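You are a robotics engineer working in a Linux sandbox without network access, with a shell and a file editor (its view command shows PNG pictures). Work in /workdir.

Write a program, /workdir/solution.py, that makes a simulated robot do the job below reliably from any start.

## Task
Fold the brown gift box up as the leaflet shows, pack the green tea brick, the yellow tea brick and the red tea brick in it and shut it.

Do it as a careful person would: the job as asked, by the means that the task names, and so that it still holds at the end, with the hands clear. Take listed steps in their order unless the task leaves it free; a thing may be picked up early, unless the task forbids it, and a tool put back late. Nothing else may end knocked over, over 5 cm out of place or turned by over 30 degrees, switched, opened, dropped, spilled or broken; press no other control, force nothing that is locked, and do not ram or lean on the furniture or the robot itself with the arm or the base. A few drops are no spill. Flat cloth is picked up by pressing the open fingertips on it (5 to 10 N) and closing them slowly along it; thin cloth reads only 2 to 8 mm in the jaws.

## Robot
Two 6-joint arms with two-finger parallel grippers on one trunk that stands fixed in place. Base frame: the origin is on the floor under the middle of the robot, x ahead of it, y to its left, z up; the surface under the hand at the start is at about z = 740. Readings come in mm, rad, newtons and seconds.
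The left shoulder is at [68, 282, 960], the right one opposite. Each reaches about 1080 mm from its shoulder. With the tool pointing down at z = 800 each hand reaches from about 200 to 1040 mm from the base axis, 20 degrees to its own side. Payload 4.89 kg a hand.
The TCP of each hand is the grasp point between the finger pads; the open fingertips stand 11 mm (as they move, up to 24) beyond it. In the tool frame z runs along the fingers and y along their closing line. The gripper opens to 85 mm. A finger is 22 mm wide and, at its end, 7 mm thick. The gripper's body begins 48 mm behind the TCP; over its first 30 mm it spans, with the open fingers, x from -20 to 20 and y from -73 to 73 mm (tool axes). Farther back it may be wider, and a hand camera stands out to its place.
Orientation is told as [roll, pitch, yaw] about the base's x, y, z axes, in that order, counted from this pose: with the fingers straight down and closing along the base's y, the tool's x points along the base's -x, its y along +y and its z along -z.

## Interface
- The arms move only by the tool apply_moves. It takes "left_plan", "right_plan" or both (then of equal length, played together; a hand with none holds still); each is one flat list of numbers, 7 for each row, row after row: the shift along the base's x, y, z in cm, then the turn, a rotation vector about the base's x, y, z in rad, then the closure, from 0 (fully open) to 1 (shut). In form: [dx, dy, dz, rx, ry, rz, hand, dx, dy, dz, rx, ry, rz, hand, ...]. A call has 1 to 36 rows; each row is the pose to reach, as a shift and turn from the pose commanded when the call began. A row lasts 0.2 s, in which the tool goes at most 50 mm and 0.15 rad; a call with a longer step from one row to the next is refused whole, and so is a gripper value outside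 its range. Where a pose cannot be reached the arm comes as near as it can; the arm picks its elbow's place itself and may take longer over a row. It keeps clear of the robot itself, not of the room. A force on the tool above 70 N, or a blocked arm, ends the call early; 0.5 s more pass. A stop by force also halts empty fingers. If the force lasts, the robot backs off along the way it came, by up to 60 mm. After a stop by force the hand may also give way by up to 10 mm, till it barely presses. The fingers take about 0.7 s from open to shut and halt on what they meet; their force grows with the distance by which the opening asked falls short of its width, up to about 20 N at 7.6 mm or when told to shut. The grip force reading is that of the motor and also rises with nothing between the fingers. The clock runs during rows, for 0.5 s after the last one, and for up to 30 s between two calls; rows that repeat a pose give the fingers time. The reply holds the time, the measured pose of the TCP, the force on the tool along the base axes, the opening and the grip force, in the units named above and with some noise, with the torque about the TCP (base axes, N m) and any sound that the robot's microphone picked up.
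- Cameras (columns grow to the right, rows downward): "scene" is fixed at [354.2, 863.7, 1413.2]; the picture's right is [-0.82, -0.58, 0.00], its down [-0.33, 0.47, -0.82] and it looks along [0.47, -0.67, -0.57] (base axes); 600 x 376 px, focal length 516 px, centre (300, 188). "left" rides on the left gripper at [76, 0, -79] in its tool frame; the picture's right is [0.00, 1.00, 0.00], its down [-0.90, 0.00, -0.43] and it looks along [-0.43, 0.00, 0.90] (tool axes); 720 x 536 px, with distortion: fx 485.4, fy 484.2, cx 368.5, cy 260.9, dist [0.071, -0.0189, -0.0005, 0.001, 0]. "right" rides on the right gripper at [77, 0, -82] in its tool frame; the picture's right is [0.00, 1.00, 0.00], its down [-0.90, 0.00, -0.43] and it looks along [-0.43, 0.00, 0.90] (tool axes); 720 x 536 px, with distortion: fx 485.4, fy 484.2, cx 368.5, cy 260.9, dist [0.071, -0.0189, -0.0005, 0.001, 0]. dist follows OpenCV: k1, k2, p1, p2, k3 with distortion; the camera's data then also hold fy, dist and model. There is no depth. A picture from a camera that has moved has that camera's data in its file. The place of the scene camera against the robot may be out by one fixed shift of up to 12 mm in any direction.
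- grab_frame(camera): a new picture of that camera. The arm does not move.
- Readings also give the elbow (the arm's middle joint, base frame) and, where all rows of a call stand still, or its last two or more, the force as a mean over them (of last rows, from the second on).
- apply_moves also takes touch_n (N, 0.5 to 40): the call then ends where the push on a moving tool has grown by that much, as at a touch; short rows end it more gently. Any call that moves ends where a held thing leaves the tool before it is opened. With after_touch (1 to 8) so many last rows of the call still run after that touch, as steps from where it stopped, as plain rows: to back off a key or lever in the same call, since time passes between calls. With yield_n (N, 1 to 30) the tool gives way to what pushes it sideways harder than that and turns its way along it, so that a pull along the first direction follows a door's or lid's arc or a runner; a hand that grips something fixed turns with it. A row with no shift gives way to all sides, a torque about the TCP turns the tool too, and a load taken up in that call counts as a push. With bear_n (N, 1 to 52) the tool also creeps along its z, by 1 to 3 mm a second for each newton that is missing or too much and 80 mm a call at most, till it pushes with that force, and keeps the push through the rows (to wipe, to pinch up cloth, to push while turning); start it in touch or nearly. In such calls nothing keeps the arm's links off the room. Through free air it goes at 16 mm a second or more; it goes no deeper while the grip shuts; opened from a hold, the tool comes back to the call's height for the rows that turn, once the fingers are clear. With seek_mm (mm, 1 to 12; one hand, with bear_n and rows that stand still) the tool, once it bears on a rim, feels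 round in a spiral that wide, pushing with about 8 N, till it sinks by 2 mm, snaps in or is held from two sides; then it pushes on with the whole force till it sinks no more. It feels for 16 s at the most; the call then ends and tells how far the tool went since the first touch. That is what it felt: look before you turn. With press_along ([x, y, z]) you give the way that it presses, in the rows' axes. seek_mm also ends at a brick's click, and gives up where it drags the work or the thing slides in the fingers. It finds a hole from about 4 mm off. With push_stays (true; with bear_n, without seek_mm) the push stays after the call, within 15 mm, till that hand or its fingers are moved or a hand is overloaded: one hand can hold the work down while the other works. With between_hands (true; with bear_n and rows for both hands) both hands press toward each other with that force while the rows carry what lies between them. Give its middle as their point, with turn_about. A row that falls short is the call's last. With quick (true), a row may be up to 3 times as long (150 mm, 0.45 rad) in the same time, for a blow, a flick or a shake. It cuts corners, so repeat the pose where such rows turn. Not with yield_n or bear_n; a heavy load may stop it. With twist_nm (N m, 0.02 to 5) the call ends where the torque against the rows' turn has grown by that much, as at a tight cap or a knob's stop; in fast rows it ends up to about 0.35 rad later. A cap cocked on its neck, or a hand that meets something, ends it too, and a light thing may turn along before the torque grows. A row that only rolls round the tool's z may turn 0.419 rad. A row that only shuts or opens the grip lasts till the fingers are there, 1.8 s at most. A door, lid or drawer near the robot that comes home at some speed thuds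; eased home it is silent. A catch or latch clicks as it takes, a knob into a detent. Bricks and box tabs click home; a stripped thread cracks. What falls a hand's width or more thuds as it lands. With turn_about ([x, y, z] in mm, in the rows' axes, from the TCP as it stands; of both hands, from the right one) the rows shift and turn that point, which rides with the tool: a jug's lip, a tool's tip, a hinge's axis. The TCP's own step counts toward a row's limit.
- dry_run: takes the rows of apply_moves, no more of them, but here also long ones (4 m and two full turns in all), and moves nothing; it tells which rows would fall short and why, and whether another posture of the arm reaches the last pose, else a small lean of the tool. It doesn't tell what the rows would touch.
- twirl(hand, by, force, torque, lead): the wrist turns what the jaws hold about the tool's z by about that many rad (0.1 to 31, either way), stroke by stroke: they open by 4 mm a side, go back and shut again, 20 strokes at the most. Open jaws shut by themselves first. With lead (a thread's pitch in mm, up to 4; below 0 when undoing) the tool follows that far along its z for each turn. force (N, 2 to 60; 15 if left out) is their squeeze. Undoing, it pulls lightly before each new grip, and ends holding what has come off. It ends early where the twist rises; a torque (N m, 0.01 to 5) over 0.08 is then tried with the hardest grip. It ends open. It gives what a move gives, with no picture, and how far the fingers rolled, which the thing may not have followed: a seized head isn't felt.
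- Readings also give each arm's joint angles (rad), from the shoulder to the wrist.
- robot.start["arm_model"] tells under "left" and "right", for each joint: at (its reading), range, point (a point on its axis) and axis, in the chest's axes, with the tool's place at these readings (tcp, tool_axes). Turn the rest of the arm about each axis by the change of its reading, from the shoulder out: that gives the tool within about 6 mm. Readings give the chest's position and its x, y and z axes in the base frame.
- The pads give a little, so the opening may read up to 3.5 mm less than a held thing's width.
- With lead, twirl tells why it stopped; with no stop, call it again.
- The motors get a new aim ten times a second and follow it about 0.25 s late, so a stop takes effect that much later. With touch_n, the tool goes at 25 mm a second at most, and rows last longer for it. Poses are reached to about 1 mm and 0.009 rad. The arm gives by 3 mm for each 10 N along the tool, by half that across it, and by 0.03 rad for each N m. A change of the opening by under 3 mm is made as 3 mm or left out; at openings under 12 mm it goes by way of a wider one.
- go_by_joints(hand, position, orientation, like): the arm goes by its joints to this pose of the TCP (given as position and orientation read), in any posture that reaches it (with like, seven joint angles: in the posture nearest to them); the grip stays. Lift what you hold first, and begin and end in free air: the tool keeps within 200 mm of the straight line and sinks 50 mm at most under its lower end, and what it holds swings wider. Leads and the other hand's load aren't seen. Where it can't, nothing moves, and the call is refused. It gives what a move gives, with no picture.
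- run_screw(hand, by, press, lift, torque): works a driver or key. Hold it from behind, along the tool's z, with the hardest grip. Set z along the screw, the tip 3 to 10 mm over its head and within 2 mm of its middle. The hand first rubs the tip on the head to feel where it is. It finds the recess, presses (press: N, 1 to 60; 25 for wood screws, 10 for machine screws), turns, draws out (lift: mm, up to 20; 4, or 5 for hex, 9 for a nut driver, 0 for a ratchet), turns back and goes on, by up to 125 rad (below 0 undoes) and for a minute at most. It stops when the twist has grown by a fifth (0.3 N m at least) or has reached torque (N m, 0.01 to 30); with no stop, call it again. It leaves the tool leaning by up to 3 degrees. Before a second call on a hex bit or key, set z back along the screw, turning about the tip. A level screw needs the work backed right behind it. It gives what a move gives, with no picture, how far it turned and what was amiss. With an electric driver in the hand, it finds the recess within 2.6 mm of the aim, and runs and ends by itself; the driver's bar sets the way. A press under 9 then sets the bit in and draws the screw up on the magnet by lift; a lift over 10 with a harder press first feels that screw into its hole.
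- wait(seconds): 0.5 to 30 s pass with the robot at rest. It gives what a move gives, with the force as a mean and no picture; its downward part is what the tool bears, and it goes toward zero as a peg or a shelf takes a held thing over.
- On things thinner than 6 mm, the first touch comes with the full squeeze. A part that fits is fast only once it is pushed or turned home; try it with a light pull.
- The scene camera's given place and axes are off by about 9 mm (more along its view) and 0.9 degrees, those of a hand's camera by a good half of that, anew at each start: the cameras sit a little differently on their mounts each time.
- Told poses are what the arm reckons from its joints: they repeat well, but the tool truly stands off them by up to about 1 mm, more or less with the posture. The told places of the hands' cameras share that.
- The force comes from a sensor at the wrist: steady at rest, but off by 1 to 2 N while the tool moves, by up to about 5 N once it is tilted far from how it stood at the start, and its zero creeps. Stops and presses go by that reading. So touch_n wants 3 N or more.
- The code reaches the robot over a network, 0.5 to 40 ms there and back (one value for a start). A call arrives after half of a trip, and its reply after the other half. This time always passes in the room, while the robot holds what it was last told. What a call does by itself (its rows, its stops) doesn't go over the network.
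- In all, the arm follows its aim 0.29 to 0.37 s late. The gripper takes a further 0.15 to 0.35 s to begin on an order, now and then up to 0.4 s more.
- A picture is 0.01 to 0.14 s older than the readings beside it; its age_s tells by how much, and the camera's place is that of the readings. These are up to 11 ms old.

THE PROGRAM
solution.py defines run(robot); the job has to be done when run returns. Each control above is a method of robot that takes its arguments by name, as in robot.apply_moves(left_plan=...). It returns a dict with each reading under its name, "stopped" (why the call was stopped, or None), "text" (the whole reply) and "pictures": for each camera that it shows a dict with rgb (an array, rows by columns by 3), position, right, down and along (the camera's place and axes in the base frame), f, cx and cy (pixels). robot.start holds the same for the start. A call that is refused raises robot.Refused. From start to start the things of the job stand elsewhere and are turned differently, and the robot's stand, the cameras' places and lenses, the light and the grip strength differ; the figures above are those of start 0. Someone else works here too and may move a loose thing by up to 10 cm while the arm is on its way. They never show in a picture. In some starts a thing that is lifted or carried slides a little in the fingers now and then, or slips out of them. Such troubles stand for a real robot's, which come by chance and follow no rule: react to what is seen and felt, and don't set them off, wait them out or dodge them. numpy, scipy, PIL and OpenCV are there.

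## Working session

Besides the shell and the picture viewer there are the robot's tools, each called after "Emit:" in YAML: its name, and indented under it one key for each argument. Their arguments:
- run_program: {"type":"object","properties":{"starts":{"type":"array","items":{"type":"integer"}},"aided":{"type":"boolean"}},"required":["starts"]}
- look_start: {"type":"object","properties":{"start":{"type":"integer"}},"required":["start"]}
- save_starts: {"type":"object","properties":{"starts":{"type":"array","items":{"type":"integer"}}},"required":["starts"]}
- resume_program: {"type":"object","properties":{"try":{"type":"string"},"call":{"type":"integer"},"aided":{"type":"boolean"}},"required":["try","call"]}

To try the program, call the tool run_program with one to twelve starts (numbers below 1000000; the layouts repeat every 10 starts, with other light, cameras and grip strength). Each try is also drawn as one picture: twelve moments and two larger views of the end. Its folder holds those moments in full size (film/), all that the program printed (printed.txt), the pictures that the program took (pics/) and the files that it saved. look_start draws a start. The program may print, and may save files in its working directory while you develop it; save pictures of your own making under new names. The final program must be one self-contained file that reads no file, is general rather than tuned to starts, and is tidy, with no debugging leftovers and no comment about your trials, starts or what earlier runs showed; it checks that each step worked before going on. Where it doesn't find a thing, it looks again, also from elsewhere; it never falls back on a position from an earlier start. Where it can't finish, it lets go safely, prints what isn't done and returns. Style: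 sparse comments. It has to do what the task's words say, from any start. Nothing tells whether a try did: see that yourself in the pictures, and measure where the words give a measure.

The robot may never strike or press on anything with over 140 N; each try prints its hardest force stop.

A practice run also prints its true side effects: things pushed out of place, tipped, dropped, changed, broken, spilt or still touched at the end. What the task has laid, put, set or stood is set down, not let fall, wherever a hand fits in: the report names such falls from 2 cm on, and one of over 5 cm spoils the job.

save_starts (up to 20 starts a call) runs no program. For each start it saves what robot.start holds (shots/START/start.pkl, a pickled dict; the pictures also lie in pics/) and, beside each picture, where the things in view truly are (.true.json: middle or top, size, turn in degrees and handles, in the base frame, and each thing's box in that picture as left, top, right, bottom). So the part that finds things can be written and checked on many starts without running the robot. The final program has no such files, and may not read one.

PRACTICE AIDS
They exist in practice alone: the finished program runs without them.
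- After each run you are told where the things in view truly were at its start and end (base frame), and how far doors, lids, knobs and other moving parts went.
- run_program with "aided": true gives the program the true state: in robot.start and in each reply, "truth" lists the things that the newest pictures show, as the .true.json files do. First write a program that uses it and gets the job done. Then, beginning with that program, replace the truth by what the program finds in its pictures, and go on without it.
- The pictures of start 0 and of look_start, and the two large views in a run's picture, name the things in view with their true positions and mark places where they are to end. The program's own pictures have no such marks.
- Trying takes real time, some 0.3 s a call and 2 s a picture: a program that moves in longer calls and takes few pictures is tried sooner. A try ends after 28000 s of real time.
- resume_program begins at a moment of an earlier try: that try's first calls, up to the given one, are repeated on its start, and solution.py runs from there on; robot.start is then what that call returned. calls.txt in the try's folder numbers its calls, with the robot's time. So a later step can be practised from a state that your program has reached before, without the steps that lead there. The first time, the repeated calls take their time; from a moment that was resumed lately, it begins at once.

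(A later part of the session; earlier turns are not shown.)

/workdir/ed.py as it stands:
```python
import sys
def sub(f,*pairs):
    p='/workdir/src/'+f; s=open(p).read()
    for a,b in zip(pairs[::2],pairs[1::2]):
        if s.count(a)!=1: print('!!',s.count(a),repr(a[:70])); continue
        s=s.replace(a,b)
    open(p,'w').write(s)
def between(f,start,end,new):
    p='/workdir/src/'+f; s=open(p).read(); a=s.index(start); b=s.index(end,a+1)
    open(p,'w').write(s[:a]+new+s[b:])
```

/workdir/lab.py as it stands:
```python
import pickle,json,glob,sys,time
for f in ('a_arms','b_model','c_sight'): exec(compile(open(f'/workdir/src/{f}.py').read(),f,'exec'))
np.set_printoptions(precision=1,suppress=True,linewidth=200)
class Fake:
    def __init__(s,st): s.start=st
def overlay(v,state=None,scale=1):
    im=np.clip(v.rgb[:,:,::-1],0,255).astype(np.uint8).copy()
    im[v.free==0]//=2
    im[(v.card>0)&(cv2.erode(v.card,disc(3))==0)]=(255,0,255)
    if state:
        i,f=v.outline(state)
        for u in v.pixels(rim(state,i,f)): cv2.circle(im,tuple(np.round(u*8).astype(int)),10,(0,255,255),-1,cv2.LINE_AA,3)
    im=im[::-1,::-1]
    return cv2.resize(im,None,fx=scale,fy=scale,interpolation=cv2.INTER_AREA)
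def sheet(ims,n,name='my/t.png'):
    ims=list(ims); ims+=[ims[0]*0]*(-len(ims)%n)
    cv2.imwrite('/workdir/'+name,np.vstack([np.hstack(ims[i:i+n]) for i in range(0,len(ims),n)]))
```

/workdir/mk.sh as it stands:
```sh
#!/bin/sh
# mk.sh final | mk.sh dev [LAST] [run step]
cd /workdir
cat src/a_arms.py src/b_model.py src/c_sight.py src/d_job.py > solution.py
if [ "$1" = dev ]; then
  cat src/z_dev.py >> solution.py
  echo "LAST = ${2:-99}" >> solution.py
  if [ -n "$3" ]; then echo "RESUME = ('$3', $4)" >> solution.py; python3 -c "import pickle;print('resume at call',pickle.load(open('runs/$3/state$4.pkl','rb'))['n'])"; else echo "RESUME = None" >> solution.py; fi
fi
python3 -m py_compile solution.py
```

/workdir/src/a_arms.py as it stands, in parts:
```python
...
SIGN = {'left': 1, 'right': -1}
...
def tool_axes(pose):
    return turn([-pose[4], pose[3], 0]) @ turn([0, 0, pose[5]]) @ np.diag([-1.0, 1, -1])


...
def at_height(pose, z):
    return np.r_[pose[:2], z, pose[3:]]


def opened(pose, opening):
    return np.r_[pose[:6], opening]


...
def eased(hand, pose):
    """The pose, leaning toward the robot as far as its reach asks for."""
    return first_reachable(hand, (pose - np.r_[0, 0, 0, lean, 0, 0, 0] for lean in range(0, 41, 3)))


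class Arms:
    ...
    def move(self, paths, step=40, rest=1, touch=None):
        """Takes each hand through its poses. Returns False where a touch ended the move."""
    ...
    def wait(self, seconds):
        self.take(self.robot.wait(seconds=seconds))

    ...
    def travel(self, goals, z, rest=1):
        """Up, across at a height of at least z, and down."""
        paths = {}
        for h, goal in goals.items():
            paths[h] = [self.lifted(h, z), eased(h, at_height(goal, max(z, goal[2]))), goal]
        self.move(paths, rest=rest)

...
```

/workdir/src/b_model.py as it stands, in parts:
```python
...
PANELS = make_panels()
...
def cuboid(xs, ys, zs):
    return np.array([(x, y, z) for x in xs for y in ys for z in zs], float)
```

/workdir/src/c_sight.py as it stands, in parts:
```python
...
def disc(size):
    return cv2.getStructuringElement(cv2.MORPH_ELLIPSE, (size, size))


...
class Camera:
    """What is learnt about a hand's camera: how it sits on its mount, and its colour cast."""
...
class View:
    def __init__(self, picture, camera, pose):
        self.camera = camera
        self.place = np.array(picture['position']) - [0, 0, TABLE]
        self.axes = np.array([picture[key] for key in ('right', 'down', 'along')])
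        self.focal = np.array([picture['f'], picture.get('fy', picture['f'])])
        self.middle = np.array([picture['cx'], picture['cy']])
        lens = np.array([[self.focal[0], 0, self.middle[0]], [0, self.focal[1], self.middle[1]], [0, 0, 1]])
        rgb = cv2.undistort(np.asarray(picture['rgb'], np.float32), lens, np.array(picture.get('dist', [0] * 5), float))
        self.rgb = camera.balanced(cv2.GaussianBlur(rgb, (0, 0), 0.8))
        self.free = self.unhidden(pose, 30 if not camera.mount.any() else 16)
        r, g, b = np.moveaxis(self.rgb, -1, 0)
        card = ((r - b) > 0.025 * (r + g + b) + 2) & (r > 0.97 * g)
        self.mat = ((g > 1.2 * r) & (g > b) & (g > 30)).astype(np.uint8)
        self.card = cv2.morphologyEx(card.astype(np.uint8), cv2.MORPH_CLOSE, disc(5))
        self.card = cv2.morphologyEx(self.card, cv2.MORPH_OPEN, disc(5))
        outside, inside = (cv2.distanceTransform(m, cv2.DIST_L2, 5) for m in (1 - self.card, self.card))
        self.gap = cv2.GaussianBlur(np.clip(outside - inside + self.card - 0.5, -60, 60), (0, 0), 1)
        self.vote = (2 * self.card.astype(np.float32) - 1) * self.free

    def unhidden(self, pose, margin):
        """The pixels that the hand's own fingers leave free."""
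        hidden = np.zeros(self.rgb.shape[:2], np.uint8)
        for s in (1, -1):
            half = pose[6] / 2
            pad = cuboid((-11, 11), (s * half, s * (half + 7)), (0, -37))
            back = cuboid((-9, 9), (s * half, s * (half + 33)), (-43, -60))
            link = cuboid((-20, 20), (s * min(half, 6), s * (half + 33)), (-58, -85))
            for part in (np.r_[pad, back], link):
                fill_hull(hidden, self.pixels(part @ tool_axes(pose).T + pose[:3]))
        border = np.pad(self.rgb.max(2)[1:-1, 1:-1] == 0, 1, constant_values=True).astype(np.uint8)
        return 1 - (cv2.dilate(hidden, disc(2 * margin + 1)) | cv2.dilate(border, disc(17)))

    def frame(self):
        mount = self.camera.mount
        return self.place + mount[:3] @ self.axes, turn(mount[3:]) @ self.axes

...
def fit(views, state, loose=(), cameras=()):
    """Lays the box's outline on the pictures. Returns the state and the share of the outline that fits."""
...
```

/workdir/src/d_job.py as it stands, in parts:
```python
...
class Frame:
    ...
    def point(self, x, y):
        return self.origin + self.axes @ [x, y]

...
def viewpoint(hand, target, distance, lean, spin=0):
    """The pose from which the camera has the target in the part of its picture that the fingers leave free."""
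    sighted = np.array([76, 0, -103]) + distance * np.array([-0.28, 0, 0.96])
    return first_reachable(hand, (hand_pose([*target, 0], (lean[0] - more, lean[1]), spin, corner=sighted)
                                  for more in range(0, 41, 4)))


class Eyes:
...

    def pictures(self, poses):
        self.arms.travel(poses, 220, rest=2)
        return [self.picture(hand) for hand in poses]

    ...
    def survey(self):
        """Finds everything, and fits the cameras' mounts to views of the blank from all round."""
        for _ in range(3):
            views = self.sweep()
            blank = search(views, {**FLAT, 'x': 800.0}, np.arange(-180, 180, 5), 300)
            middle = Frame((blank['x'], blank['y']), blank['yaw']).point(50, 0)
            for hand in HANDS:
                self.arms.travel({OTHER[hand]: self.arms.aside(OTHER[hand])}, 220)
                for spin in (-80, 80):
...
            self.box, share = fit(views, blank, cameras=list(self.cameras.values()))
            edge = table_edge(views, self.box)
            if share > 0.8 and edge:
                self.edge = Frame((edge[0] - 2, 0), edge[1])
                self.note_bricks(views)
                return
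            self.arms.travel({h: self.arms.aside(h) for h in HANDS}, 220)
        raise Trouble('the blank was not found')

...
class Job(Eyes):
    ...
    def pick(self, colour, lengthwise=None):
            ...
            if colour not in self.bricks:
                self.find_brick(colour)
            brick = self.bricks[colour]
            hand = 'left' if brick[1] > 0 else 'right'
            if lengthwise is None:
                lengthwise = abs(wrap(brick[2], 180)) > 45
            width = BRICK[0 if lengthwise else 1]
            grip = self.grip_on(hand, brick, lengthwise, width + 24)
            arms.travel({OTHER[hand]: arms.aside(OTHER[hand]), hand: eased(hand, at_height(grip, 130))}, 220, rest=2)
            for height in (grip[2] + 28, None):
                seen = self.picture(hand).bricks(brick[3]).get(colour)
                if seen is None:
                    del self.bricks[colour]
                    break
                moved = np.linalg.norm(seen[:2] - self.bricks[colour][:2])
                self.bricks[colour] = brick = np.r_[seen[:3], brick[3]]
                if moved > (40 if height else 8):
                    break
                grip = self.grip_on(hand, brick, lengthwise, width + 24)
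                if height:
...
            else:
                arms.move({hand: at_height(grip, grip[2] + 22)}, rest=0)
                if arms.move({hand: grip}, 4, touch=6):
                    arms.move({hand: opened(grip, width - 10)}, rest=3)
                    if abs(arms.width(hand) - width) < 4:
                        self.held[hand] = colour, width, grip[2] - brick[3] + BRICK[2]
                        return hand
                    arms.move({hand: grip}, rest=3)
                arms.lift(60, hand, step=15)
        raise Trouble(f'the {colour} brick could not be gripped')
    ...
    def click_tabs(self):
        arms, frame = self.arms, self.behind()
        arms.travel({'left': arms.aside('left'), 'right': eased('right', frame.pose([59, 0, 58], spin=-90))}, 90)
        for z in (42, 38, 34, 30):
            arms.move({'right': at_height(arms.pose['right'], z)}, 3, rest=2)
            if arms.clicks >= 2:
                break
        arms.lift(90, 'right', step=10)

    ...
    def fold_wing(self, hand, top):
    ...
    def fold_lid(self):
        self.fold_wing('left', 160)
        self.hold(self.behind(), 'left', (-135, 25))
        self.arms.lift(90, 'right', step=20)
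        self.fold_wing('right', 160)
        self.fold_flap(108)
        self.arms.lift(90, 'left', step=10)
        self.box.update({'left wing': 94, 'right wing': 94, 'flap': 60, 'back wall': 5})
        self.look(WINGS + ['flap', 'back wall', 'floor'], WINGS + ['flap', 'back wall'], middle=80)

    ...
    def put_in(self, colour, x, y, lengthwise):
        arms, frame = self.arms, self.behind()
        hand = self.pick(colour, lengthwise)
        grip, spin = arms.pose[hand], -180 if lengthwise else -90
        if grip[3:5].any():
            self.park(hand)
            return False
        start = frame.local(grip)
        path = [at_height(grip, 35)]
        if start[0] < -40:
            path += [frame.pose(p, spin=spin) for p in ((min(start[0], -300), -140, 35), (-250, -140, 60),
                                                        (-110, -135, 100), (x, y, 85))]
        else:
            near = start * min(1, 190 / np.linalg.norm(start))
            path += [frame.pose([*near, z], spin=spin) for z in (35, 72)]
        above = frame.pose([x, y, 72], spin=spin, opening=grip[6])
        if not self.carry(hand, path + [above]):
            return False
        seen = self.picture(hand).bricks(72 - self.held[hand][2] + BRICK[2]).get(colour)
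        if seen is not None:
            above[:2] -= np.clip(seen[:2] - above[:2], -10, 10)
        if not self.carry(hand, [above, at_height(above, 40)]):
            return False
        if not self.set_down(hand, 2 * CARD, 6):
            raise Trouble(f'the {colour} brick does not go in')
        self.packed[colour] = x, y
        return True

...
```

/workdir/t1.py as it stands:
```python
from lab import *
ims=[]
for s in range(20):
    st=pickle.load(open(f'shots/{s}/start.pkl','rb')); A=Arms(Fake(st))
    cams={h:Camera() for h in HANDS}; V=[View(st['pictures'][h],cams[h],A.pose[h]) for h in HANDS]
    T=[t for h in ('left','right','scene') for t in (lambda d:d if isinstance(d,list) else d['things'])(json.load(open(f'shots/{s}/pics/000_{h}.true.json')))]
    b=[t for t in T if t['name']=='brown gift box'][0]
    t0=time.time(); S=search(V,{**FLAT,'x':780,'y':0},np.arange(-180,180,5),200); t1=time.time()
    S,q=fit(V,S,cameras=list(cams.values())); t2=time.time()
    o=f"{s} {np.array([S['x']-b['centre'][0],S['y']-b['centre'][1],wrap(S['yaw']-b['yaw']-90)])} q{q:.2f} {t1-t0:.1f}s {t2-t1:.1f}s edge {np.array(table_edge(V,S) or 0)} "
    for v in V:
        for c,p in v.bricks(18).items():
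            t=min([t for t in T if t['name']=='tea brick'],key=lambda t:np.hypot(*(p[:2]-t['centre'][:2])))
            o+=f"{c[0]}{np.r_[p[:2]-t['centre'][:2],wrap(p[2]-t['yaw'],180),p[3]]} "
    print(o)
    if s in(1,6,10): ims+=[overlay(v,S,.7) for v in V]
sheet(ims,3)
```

View /workdir/runs/033_start6/film.png

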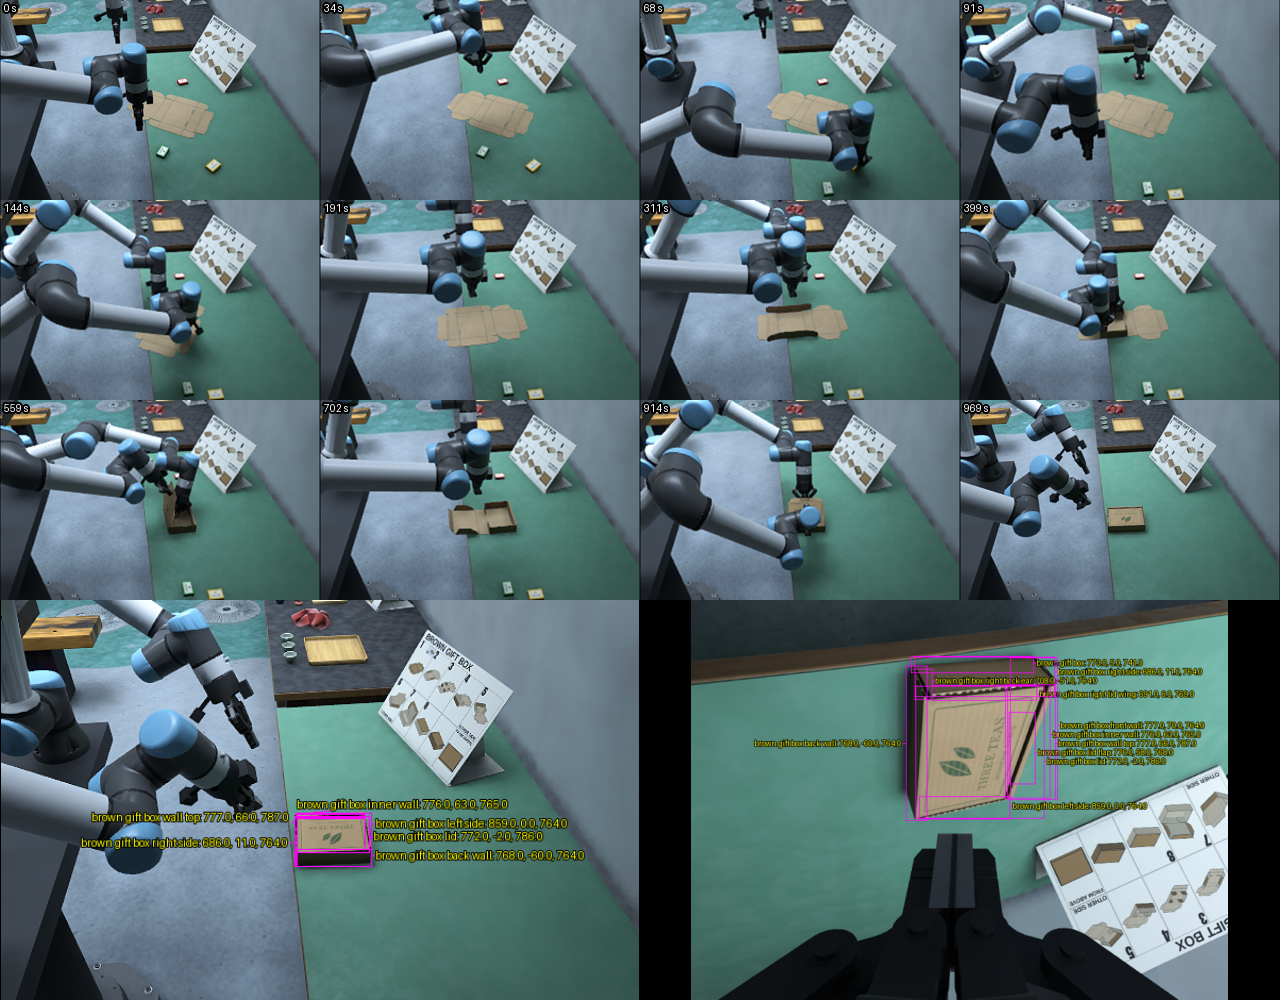

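```bash
cd /workdir; F=runs/033_start6/full.txt; sed -n '/^\[17[3-5]\]/p' $F | cut -c1-150; sed -n '/^\[248\]/,/^\[302\]/p' $F | sed 's/ BW=.*//' | cut -c1-150
```

```text
[173] l:[-232  390  261] F[ 0.   0.4 -0.9] r:[59  1 58] F[ 1.1 -0.2 -0.4] box[1 0] -1  FW=90 IW=100 LBE=88 LFE=90 LS=90 RBE=88 RFE=90 RS=90 WT=79
[174] r:[60  1 49] F[-1.  -1.1  8.6] box[1 0] -1  FW=89 IW=98 LBE=88 LFE=90 LS=90 RBE=88 RFE=90 RS=90 WT=81
[175] r:[59  0 90] F[ 0.8 -0.2 -0.9] box[1 0] -1  FW=89 IW=98 LBE=88 LFE=90 LS=90 RBE=88 RFE=90 RS=90 WT=81
[248] l:[401 175 260] F[ 0.2  0.1 -0.6] r:[-410 -126  131] F[-0.8 -0.8 -0.2] w80.1 box[ 1 -2] -0 
  [249] bricks z18 yellow[ 903.1 -408.6    0.    19. ] err[-1.9  0.4  0.   1. ] 
[250] r:[-409 -124   35] F[-0.7 -0.8 -0.1] w80.1 box[ 1 -2] -0 
  [251] bricks z18 yellow[ 902.9 -408.1    0.2   17.4] err[-2.1  0.9  0.2 -0.6] 
[252] r:[-409 -124   30] F[-0.9 -0.5 -0.4] w80.1 box[ 1 -2] -0 
[253] r:[-408 -124    8] F[-0.8 -0.9 -0.3] w80.1 box[ 1 -2] -0 
[254] r:[-409 -124    9] F[-0.3 -0.6 -1.3] w56.1 box[ 1 -2] -0 
[255] r:[-409 -123   38] F[-0.6 -0.7 -1.2] w56.1 box[ 1 -2] -0 
[256] r:[-409 -140   37] F[-0.9 -0.7 -0.4] w56.1 box[ 1 -2] -0 
[257] r:[-250 -140   62] F[-1.2 -0.8 -1.3] w56.1 box[ 1 -2] -0 
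[258] r:[-109 -135  102] F[-0.6 -0.5 -1.1] w56.1 box[ 1 -2] -0 
[259] r:[-28 -19  87] F[-0.6 -1.2 -1. ] w56.1 box[1 5] -4 
[260] r:[-28 -19  74] F[-0.8 -0.5 -0.6] w56.1 box[1 5] -4 
  [261] bricks z83 yellow[794.  -31.6   0.3  86.9] err[-2.  -2.6  0.3 -1.1] 
[262] r:[-24 -21  74] F[-0.4 -0.5 -1.2] w56.1 box[1 5] -4 
[263] r:[-24 -21  42] F[-0.8 -1.1 -0.5] w56.1 box[1 5] -4 
[264] r:[-23 -21  11] F[-0.7 -0.3 -0.8] w56.1 box[1 5] -4 
[265] r:[-23 -21   9] F[-0.7 -1.  -0.4] w62.0 box[1 5] -4 
[266] r:[-24 -21  70] F[-0.7 -0.5 -0.6] w62.0 box[1 5] -4 
[267] l:[ 70 115 258] F[2.3 0.8 1.2] r:[-148  117  258] F[-1.8 -1.1 -0.6] box[1 5] -4 
  [269] fit q1.00 [771.1   0.6 -93.3] err[-0.9 -0.4  0.7]
  [269] fit q1.00 [771.1   0.6 -93.3] err[-0.9 -0.4  0.7]
[270] l:[ 377 -111  130] F[0.5 0.1 0. ] w64.0 r:[-409  148  261] F[-0.1 -0.7 -0.8] box[ 0 -1] -1 
  [271] bricks z18 red[903.4 370.5   0.2  19.1] err[-0.6 -0.5  0.2  1.1] 
[272] l:[ 377 -111   35] F[0.9 0.2 0. ] w64.0 box[ 0 -1] -1 
  [273] bricks z18 red[903.9 371.2   0.3  18.3] err[-0.1  0.2  0.3  0.3] 
[274] l:[ 377 -112   30] F[0.3 0.2 0.3] w64.0 box[ 0 -1] -1 
[275] l:[ 377 -111    7] F[0.2 0.8 0.4] w64.0 box[ 0 -1] -1 
[276] l:[ 377 -111    8] F[ 0.4  0.5 -0.6] w40.0 box[ 0 -1] -1 
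  [277] STOP stopped in row 3 (left hand): the held thing left the tool; the commanded pose is now the measured one
[277] l:[ 377 -111   35] F[ 0.5  0.  -0.9] w29.9 box[ 0 -1] -1 
[278] l:[ 377 -112   35] F[ 0.5  0.5 -0.2] w29.9 box[ 0 -1] -1 
[279] l:[202 143 330] F[ 0.3 -0.1 -0.5] r:[-217  119  331] F[-0.7 -0.4 -0.5] box[ 0 -1] -1 
[282] l:[207  44 330] F[ 1.1  0.9 -0.1] r:[-211   20  331] F[-0.7 -0.7 -0.2] box[ 0 -1] -1 
  [284] bricks z18 red[900.2 369.5   0.3  22.2] err[-3.8 -1.5  0.3  4.2] yellow[799.5 -26.3   0.4  24.2] err[ 0.5 -1.3  0.4  3.2] green[796.   24.9  -
  [284] bricks z18 yellow[798.2 -23.9   0.5  24.3] err[-0.8  1.1  0.5  3.3] green[794.9  27.4  -2.9  31.4] err[-1.1  1.4  0.1 10.4] 
  [284] bricks z18 red[901.1 369.3  -0.1  22. ] err[-2.9 -1.7 -0.1  4. ] yellow[799.3 -27.2   0.4  24.6] err[ 0.3 -2.2  0.4  3.6] green[795.9  24.1  -
  [284] bricks z18 yellow[798.1 -24.4   0.6  25.6] err[-0.9  0.6  0.6  4.6] green[794.7  26.8  -2.8  30.1] err[-1.3  0.8  0.2  9.1] 
[285] l:[ 376 -108  130] F[ 0.7  0.6 -0.3] w64.9 r:[-409  148  260] F[-0.1 -0.9 -0.9] box[ 0 -1] -1 
  [286] bricks z18 red[903.3 371.    0.1  19.4] err[-0.7  0.   0.1  1.4] 
[287] l:[ 378 -110   35] F[0.6 0.3 0.1] w64.9 box[ 0 -1] -1 
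  [288] bricks z18 red[903.5 371.3   0.1  18.3] err[-0.5  0.3  0.1  0.3] 
[289] l:[ 378 -110   29] F[0.5 0.4 0.1] w64.9 box[ 0 -1] -1 
[290] l:[ 378 -110    7] F[ 0.5  0.3 -0.1] w64.9 box[ 0 -1] -1 
[291] l:[ 378 -110    7] F[ 0.8  0.7 -0.6] w40.0 box[ 0 -1] -1 
[292] l:[ 378 -110   36] F[ 0.9  0.6 -1.3] w40.0 box[ 0 -1] -1 
[293] l:[182 -53  36] F[ 1.2  0.1 -1. ] w40.0 box[ 0 -1] -1 
[294] l:[182 -53  72] F[ 0.4 -0.1 -0.9] w40.0 box[ 0 -1] -1 
[295] l:[-1 42 73] F[ 1.3  0.6 -0.8] w40.0 box[ 0 -1] -1 
  [296] bricks z83 red[727.    2.6  -2.7  80.5] err[-2.   0.6  0.3 -0.5] 
[297] l:[-1 40 72] F[ 0.9  1.  -0.7] w40.0 box[ 0 -1] -1 
[298] l:[-1 40 41] F[ 0.6  0.  -0.5] w40.0 box[ 0 -1] -1 
  [299] STOP stopped in row 9 (left hand): the force on the tool changed by as much as was asked; the commanded pose now li
[299] l:[-1 40 13] F[0.4 0.2 0.2] w40.0 box[ 0 -1] -1 
[300] l:[-1 40 11] F[ 0.4  0.7 -0.4] w45.5 box[ 0 -1] -1 
[301] l:[-1 40 70] F[ 0.7  0.6 -1.2] w46.0 box[ 0 -1] -1 
[302] l:[ 62 122 257] F[2.2 0.1 0.9] r:[-154  110  258] F[-1.8 -1.1 -0.5] box[ 0 -1] -1 
```

```bash
cd /workdir; python3 - <<'E'
from ed import *
sub('a_arms.py','''def opened(pose''','''def backed(pose, way):
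    return np.r_[pose[:3] - way * tool_axes(pose)[:, 2], pose[3:]]


def opened(pose''')
sub('d_job.py','''(-250, -140, 60),
                                                        (-110, -135, 100), (x, y, 85))]''','''(-260, -140, 110),
                                                        (-95, -135, 150), (x, y, 130))]''',
'hand: eased(hand, at_height(grip, 130))}, 220','hand: eased(hand, backed(grip, 120))}, 220',
'for height in (grip[2] + 28, None):','for nearer in (True, False):',
'moved > (40 if height else 8)','moved > (40 if nearer else 8)',
'''                if height:
                    arms.move({hand: [eased(hand, at_height(grip, 80)), at_height(grip, height)]}, rest=3)''','''                if nearer:
                    arms.move({hand: [eased(hand, backed(grip, 75)), backed(grip, 32)]}, rest=3)''',
'arms.move({hand: at_height(grip, grip[2] + 22)}, rest=0)','arms.move({hand: backed(grip, 26)}, rest=0)',
'''            middle = Frame((blank['x'], blank['y']), blank['yaw']).point(50, 0)
''','''            frame = Frame((blank['x'], blank['y']), blank['yaw'])
''',
'''                for spin in (-80, 80):
                    views += self.pictures({hand: viewpoint(hand, middle, 390, (-8, 0), spin)})
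''','''                notch = min(frame.point(115, 90), frame.point(115, -90), key=lambda p: p[0] - SIGN[hand] * p[1])
                for target, distance, spin in ((frame.point(50, 0), 390, -80), (notch, 200, -80),
                                               (notch, 200, 80), (frame.point(50, 0), 390, 80)):
                    views += self.pictures({hand: viewpoint(hand, target, distance, (-8, 0), spin)}, 80)
''',
'''    def pictures(self, poses):
        self.arms.travel(poses, 220, rest=2)''','''    def pictures(self, poses, z=220):
        self.arms.travel(poses, z, rest=2)''',
'''        for z in (42, 38, 34, 30):
            arms.move({'right': at_height(arms.pose['right'], z)}, 3, rest=2)
            if arms.clicks >= 2:
                break
''','''        for z in (37, 33, 29):
            arms.move({'right': at_height(arms.pose['right'], z)}, 3, rest=2)
            if arms.clicks >= 2:
                break
        arms.wait(8)
''',"self.fold_wing('left', 160)","self.fold_wing('left', 166)")
E
cat > t3.py <<'E'
from lab import *
def load(run,n):
    pic,h,pose,truth,mount,gain,box=pickle.load(open(f'runs/{run}/v{n:03d}.pkl','rb'))
    c=Camera(); c.mount=mount; c.gain=gain
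    return View(pic,c,pose),box,truth
if __name__=='__main__':
    run=sys.argv[1]; ims=[]
    for n in map(int,sys.argv[2:]):
        V=[load(run,k) for k in (n-1,n)]; box=V[1][1]; V=[v[0] for v in V]
        S,q=fit(V,box,[k for k in PANELS if box[k] and 'tab' not in k]); print(n,q,{k:round(float(x),1) for k,x in S.items() if x})
        ims+=[overlay(v,S)[100:500,120:600] for v in V]
    sheet(ims,4)
E
python3 t3.py 033_start6 172 204 214 325; sh mk.sh dev
```

```text
172 0.8808664259927798 {'x': 837.3, 'y': 13.3, 'yaw': -179.3, 'front wall': 89.3, 'wall top': 84.8, 'inner wall': 92.0, 'left side': 89.6, 'left front ear': 88.9, 'left back ear': 91.2, 'right side': 90.5, 'right front ear': 88.1, 'right back ear': 92.7}
204 0.8461538461538461 {'x': 838.9, 'y': 13.7, 'yaw': -179.1, 'front wall': 88.7, 'wall top': 86.6, 'inner wall': 92.0, 'back wall': 7.1, 'flap': 60.0, 'left side': 89.3, 'left front ear': 88.7, 'left back ear': 91.9, 'left wing': 90.4, 'right side': 89.8, 'right front ear': 89.0, 'right back ear': 92.2, 'right wing': 97.9}
214 0.896774193548387 {'x': 839.9, 'y': 14.1, 'yaw': -178.9, 'front wall': 89.0, 'wall top': 87.4, 'inner wall': 92.0, 'back wall': 47.2, 'flap': 60.6, 'left side': 88.4, 'left front ear': 89.7, 'left back ear': 89.7, 'left wing': 87.7, 'right side': 90.8, 'right front ear': 87.4, 'right back ear': 92.6, 'right wing': 97.5}
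325 0.7686915887850467 {'x': 771.9, 'y': 8.2, 'yaw': -93.6, 'front wall': 93.8, 'wall top': 84.5, 'inner wall': 92.0, 'back wall': 84.0, 'lid': 90.1, 'flap': 72.1, 'left side': 92.2, 'left front ear': 84.9, 'left back ear': 90.5, 'left wing': 95.3, 'right side': 98.2, 'right front ear': 89.0, 'right back ear': 91.3, 'right wing': 93.9}
```

View /workdir/my/t.png

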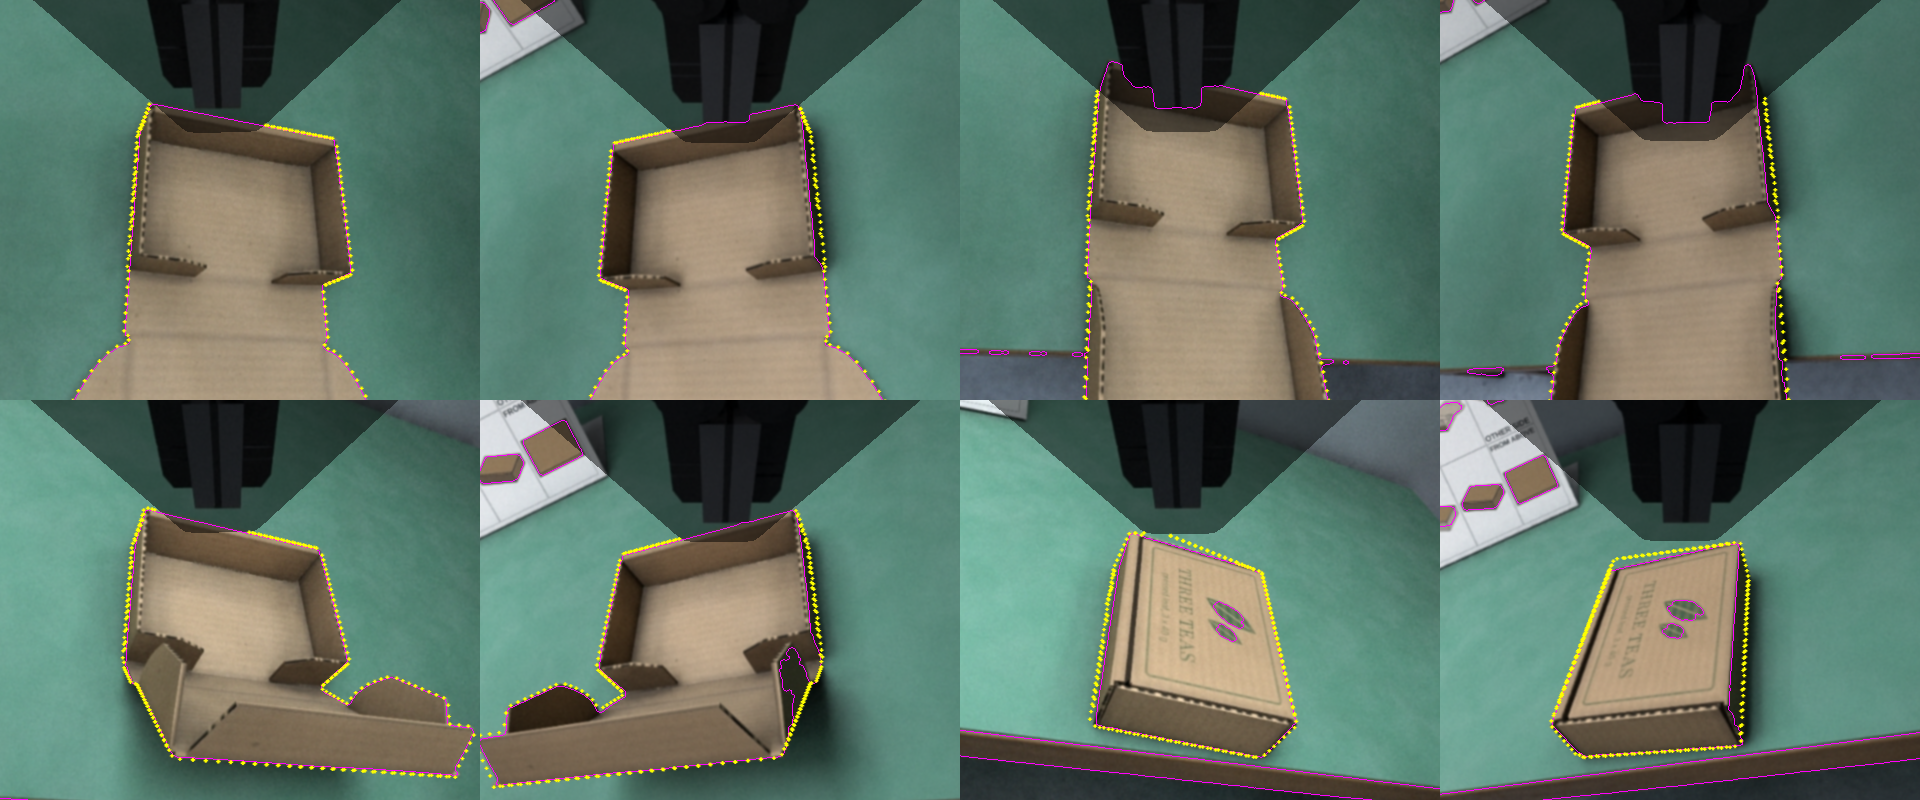

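```bash
cd /workdir; python3 - <<'E'
from ed import *
sub('c_sight.py','''            back = cuboid((-9, 9), (s * half, s * (half + 33)), (-43, -60))
            link = cuboid((-20, 20), (s * min(half, 6), s * (half + 33)), (-58, -85))
''','''            back = cuboid((-11, 11), (s * half, s * (half + 14)), (-10, -45))
            link = cuboid((-12, 12), (s * half * 0.8, s * (half + 33)), (-46, -85))
''','''        self.vote = (2''','''        black = (r + g + b < 0.3 * np.median(g) + 25) & (self.card == 0)
        self.free &= 1 - cv2.dilate(cv2.morphologyEx(black.astype(np.uint8), cv2.MORPH_OPEN, disc(3)), disc(7))
        self.vote = (2''')
sub('d_job.py','np.array([-0.28, 0, 0.96])','np.array([-0.25, 0, 0.97])')
E
python3 t3.py 033_start6 172 204 | cut -c1-250;  python3 t1.py | cut -c1-60 | head -3; python3 t3.py 033_start6 204 | cut -c1-20; sh mk.sh dev
```

```text
172 0.8763250883392226 {'x': 837.3, 'y': 13.3, 'yaw': -179.3, 'front wall': 89.3, 'wall top': 84.8, 'inner wall': 92.0, 'left side': 89.6, 'left front ear': 89.3, 'left back ear': 91.2, 'right side': 90.5, 'right front ear': 88.1, 'right back ear': 9
204 0.8620689655172413 {'x': 839.0, 'y': 13.7, 'yaw': -179.1, 'front wall': 89.1, 'wall top': 86.6, 'inner wall': 92.0, 'back wall': 6.6, 'flap': 60.0, 'left side': 89.6, 'left front ear': 89.0, 'left back ear': 91.7, 'left wing': 89.8, 'right side':
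0 [ 9.1 -6.9 -0.6] q1.00 0.4s 0.1s edge [586.   -0.4] r[11.6
1 [ 0.6 -0.9 -0.1] q0.96 0.4s 0.2s edge [627.4   0. ] r[ 0.5
2 [0.4 1.6 0.6] q1.00 0.5s 0.1s edge 0 r[-1.2  3.1  0.6 28.5
204 0.86206896551724
```

View /workdir/my/t.png

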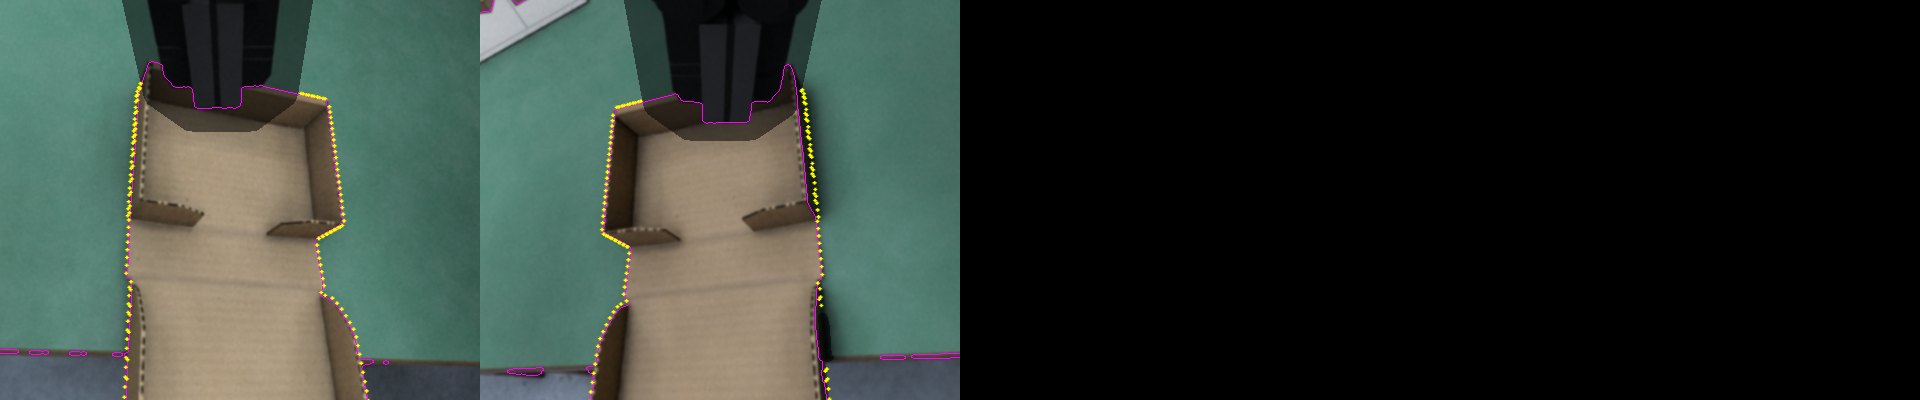

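```bash
cd /workdir; python3 - <<'E'
from t3 import *
v,_,_=load('033_start6',204)
y=536-1-(100+170); 
print(np.round(v.rgb[y,720-1-(120+345):720-1-(120+315)]).astype(int).tolist(), np.median(v.rgb[...,1]))
v,_,_=load('033_start6',325)
y=536-1-(100+260); print(np.round(v.rgb[y,720-1-(120+325):720-1-(120+285):2]).astype(int).tolist())
E
```

```text
[[52, 80, 73], [52, 77, 70], [50, 73, 67], [46, 68, 64], [43, 65, 60], [42, 63, 58], [40, 61, 56], [37, 57, 52], [34, 52, 47], [30, 46, 42], [25, 39, 36], [21, 33, 31], [18, 29, 26], [17, 26, 22], [18, 25, 19], [19, 26, 18], [21, 27, 17], [23, 27, 18], [24, 28, 18], [25, 28, 18], [31, 34, 22], [55, 54, 39], [90, 82, 66], [106, 95, 79], [96, 85, 70], [87, 76, 62], [99, 87, 73], [114, 101, 85], [119, 105, 88], [121, 107, 90]] 113.22514
[[75, 110, 100], [71, 103, 95], [64, 93, 87], [58, 83, 77], [51, 74, 69], [47, 67, 63], [40, 58, 53], [29, 45, 40], [23, 36, 30], [20, 29, 21], [24, 30, 20], [26, 32, 20], [30, 35, 23], [32, 36, 24], [34, 38, 25], [37, 41, 27], [36, 41, 26], [55, 53, 37], [135, 119, 97], [168, 146, 119]]
```

```bash
cd /workdir; python3 - <<'E'
from ed import *
sub('c_sight.py','(r > 0.97 * g)','(r > 0.75 * g)','0.025 * (r + g + b) + 2','0.025 * (r + g + b) + 1')
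E
python3 t3.py 033_start6 172 204 214 325| cut -c1-70;  python3 t1.py | cut -c1-40 | head -12; sh mk.sh dev
```

```text
172 1.0 {'x': 837.2, 'y': 13.5, 'yaw': -179.2, 'front wall': 88.9, 'wa
204 0.9923664122137404 {'x': 838.8, 'y': 14.1, 'yaw': -179.0, 'front w
214 0.995475113122172 {'x': 839.9, 'y': 14.1, 'yaw': -178.8, 'front wa
325 0.9131455399061033 {'x': 771.5, 'y': 5.9, 'yaw': -93.5, 'front wal
0 [ 8.4 -6.7 -0.7] q1.00 0.4s 0.1s edge 
1 [ 0.3 -0.9 -0.2] q0.96 0.3s 0.1s edge 
2 [-0.2  1.8  0.6] q1.00 0.3s 0.1s edge 
3 [-1.7 -2.1  0.2] q0.95 0.3s 0.1s edge 
4 [-7.4 -1.1 -0. ] q0.91 0.3s 0.1s edge 
5 [4.  2.2 0.1] q1.00 0.3s 0.1s edge [58
6 [-3.9 -0.8 -0.3] q0.99 0.3s 0.1s edge 
7 [-2.6 -1.5 -0.4] q1.00 0.3s 0.1s edge 
8 [-0.3 -3.4  0.2] q0.99 0.4s 0.2s edge 
9 [4.  2.6 0.5] q0.98 0.4s 0.1s edge [58
10 [0.9 4.8 0.1] q0.99 0.3s 0.1s edge [5
11 [ 1.4 -5.1 -0.1] q0.95 0.4s 0.1s edge
```

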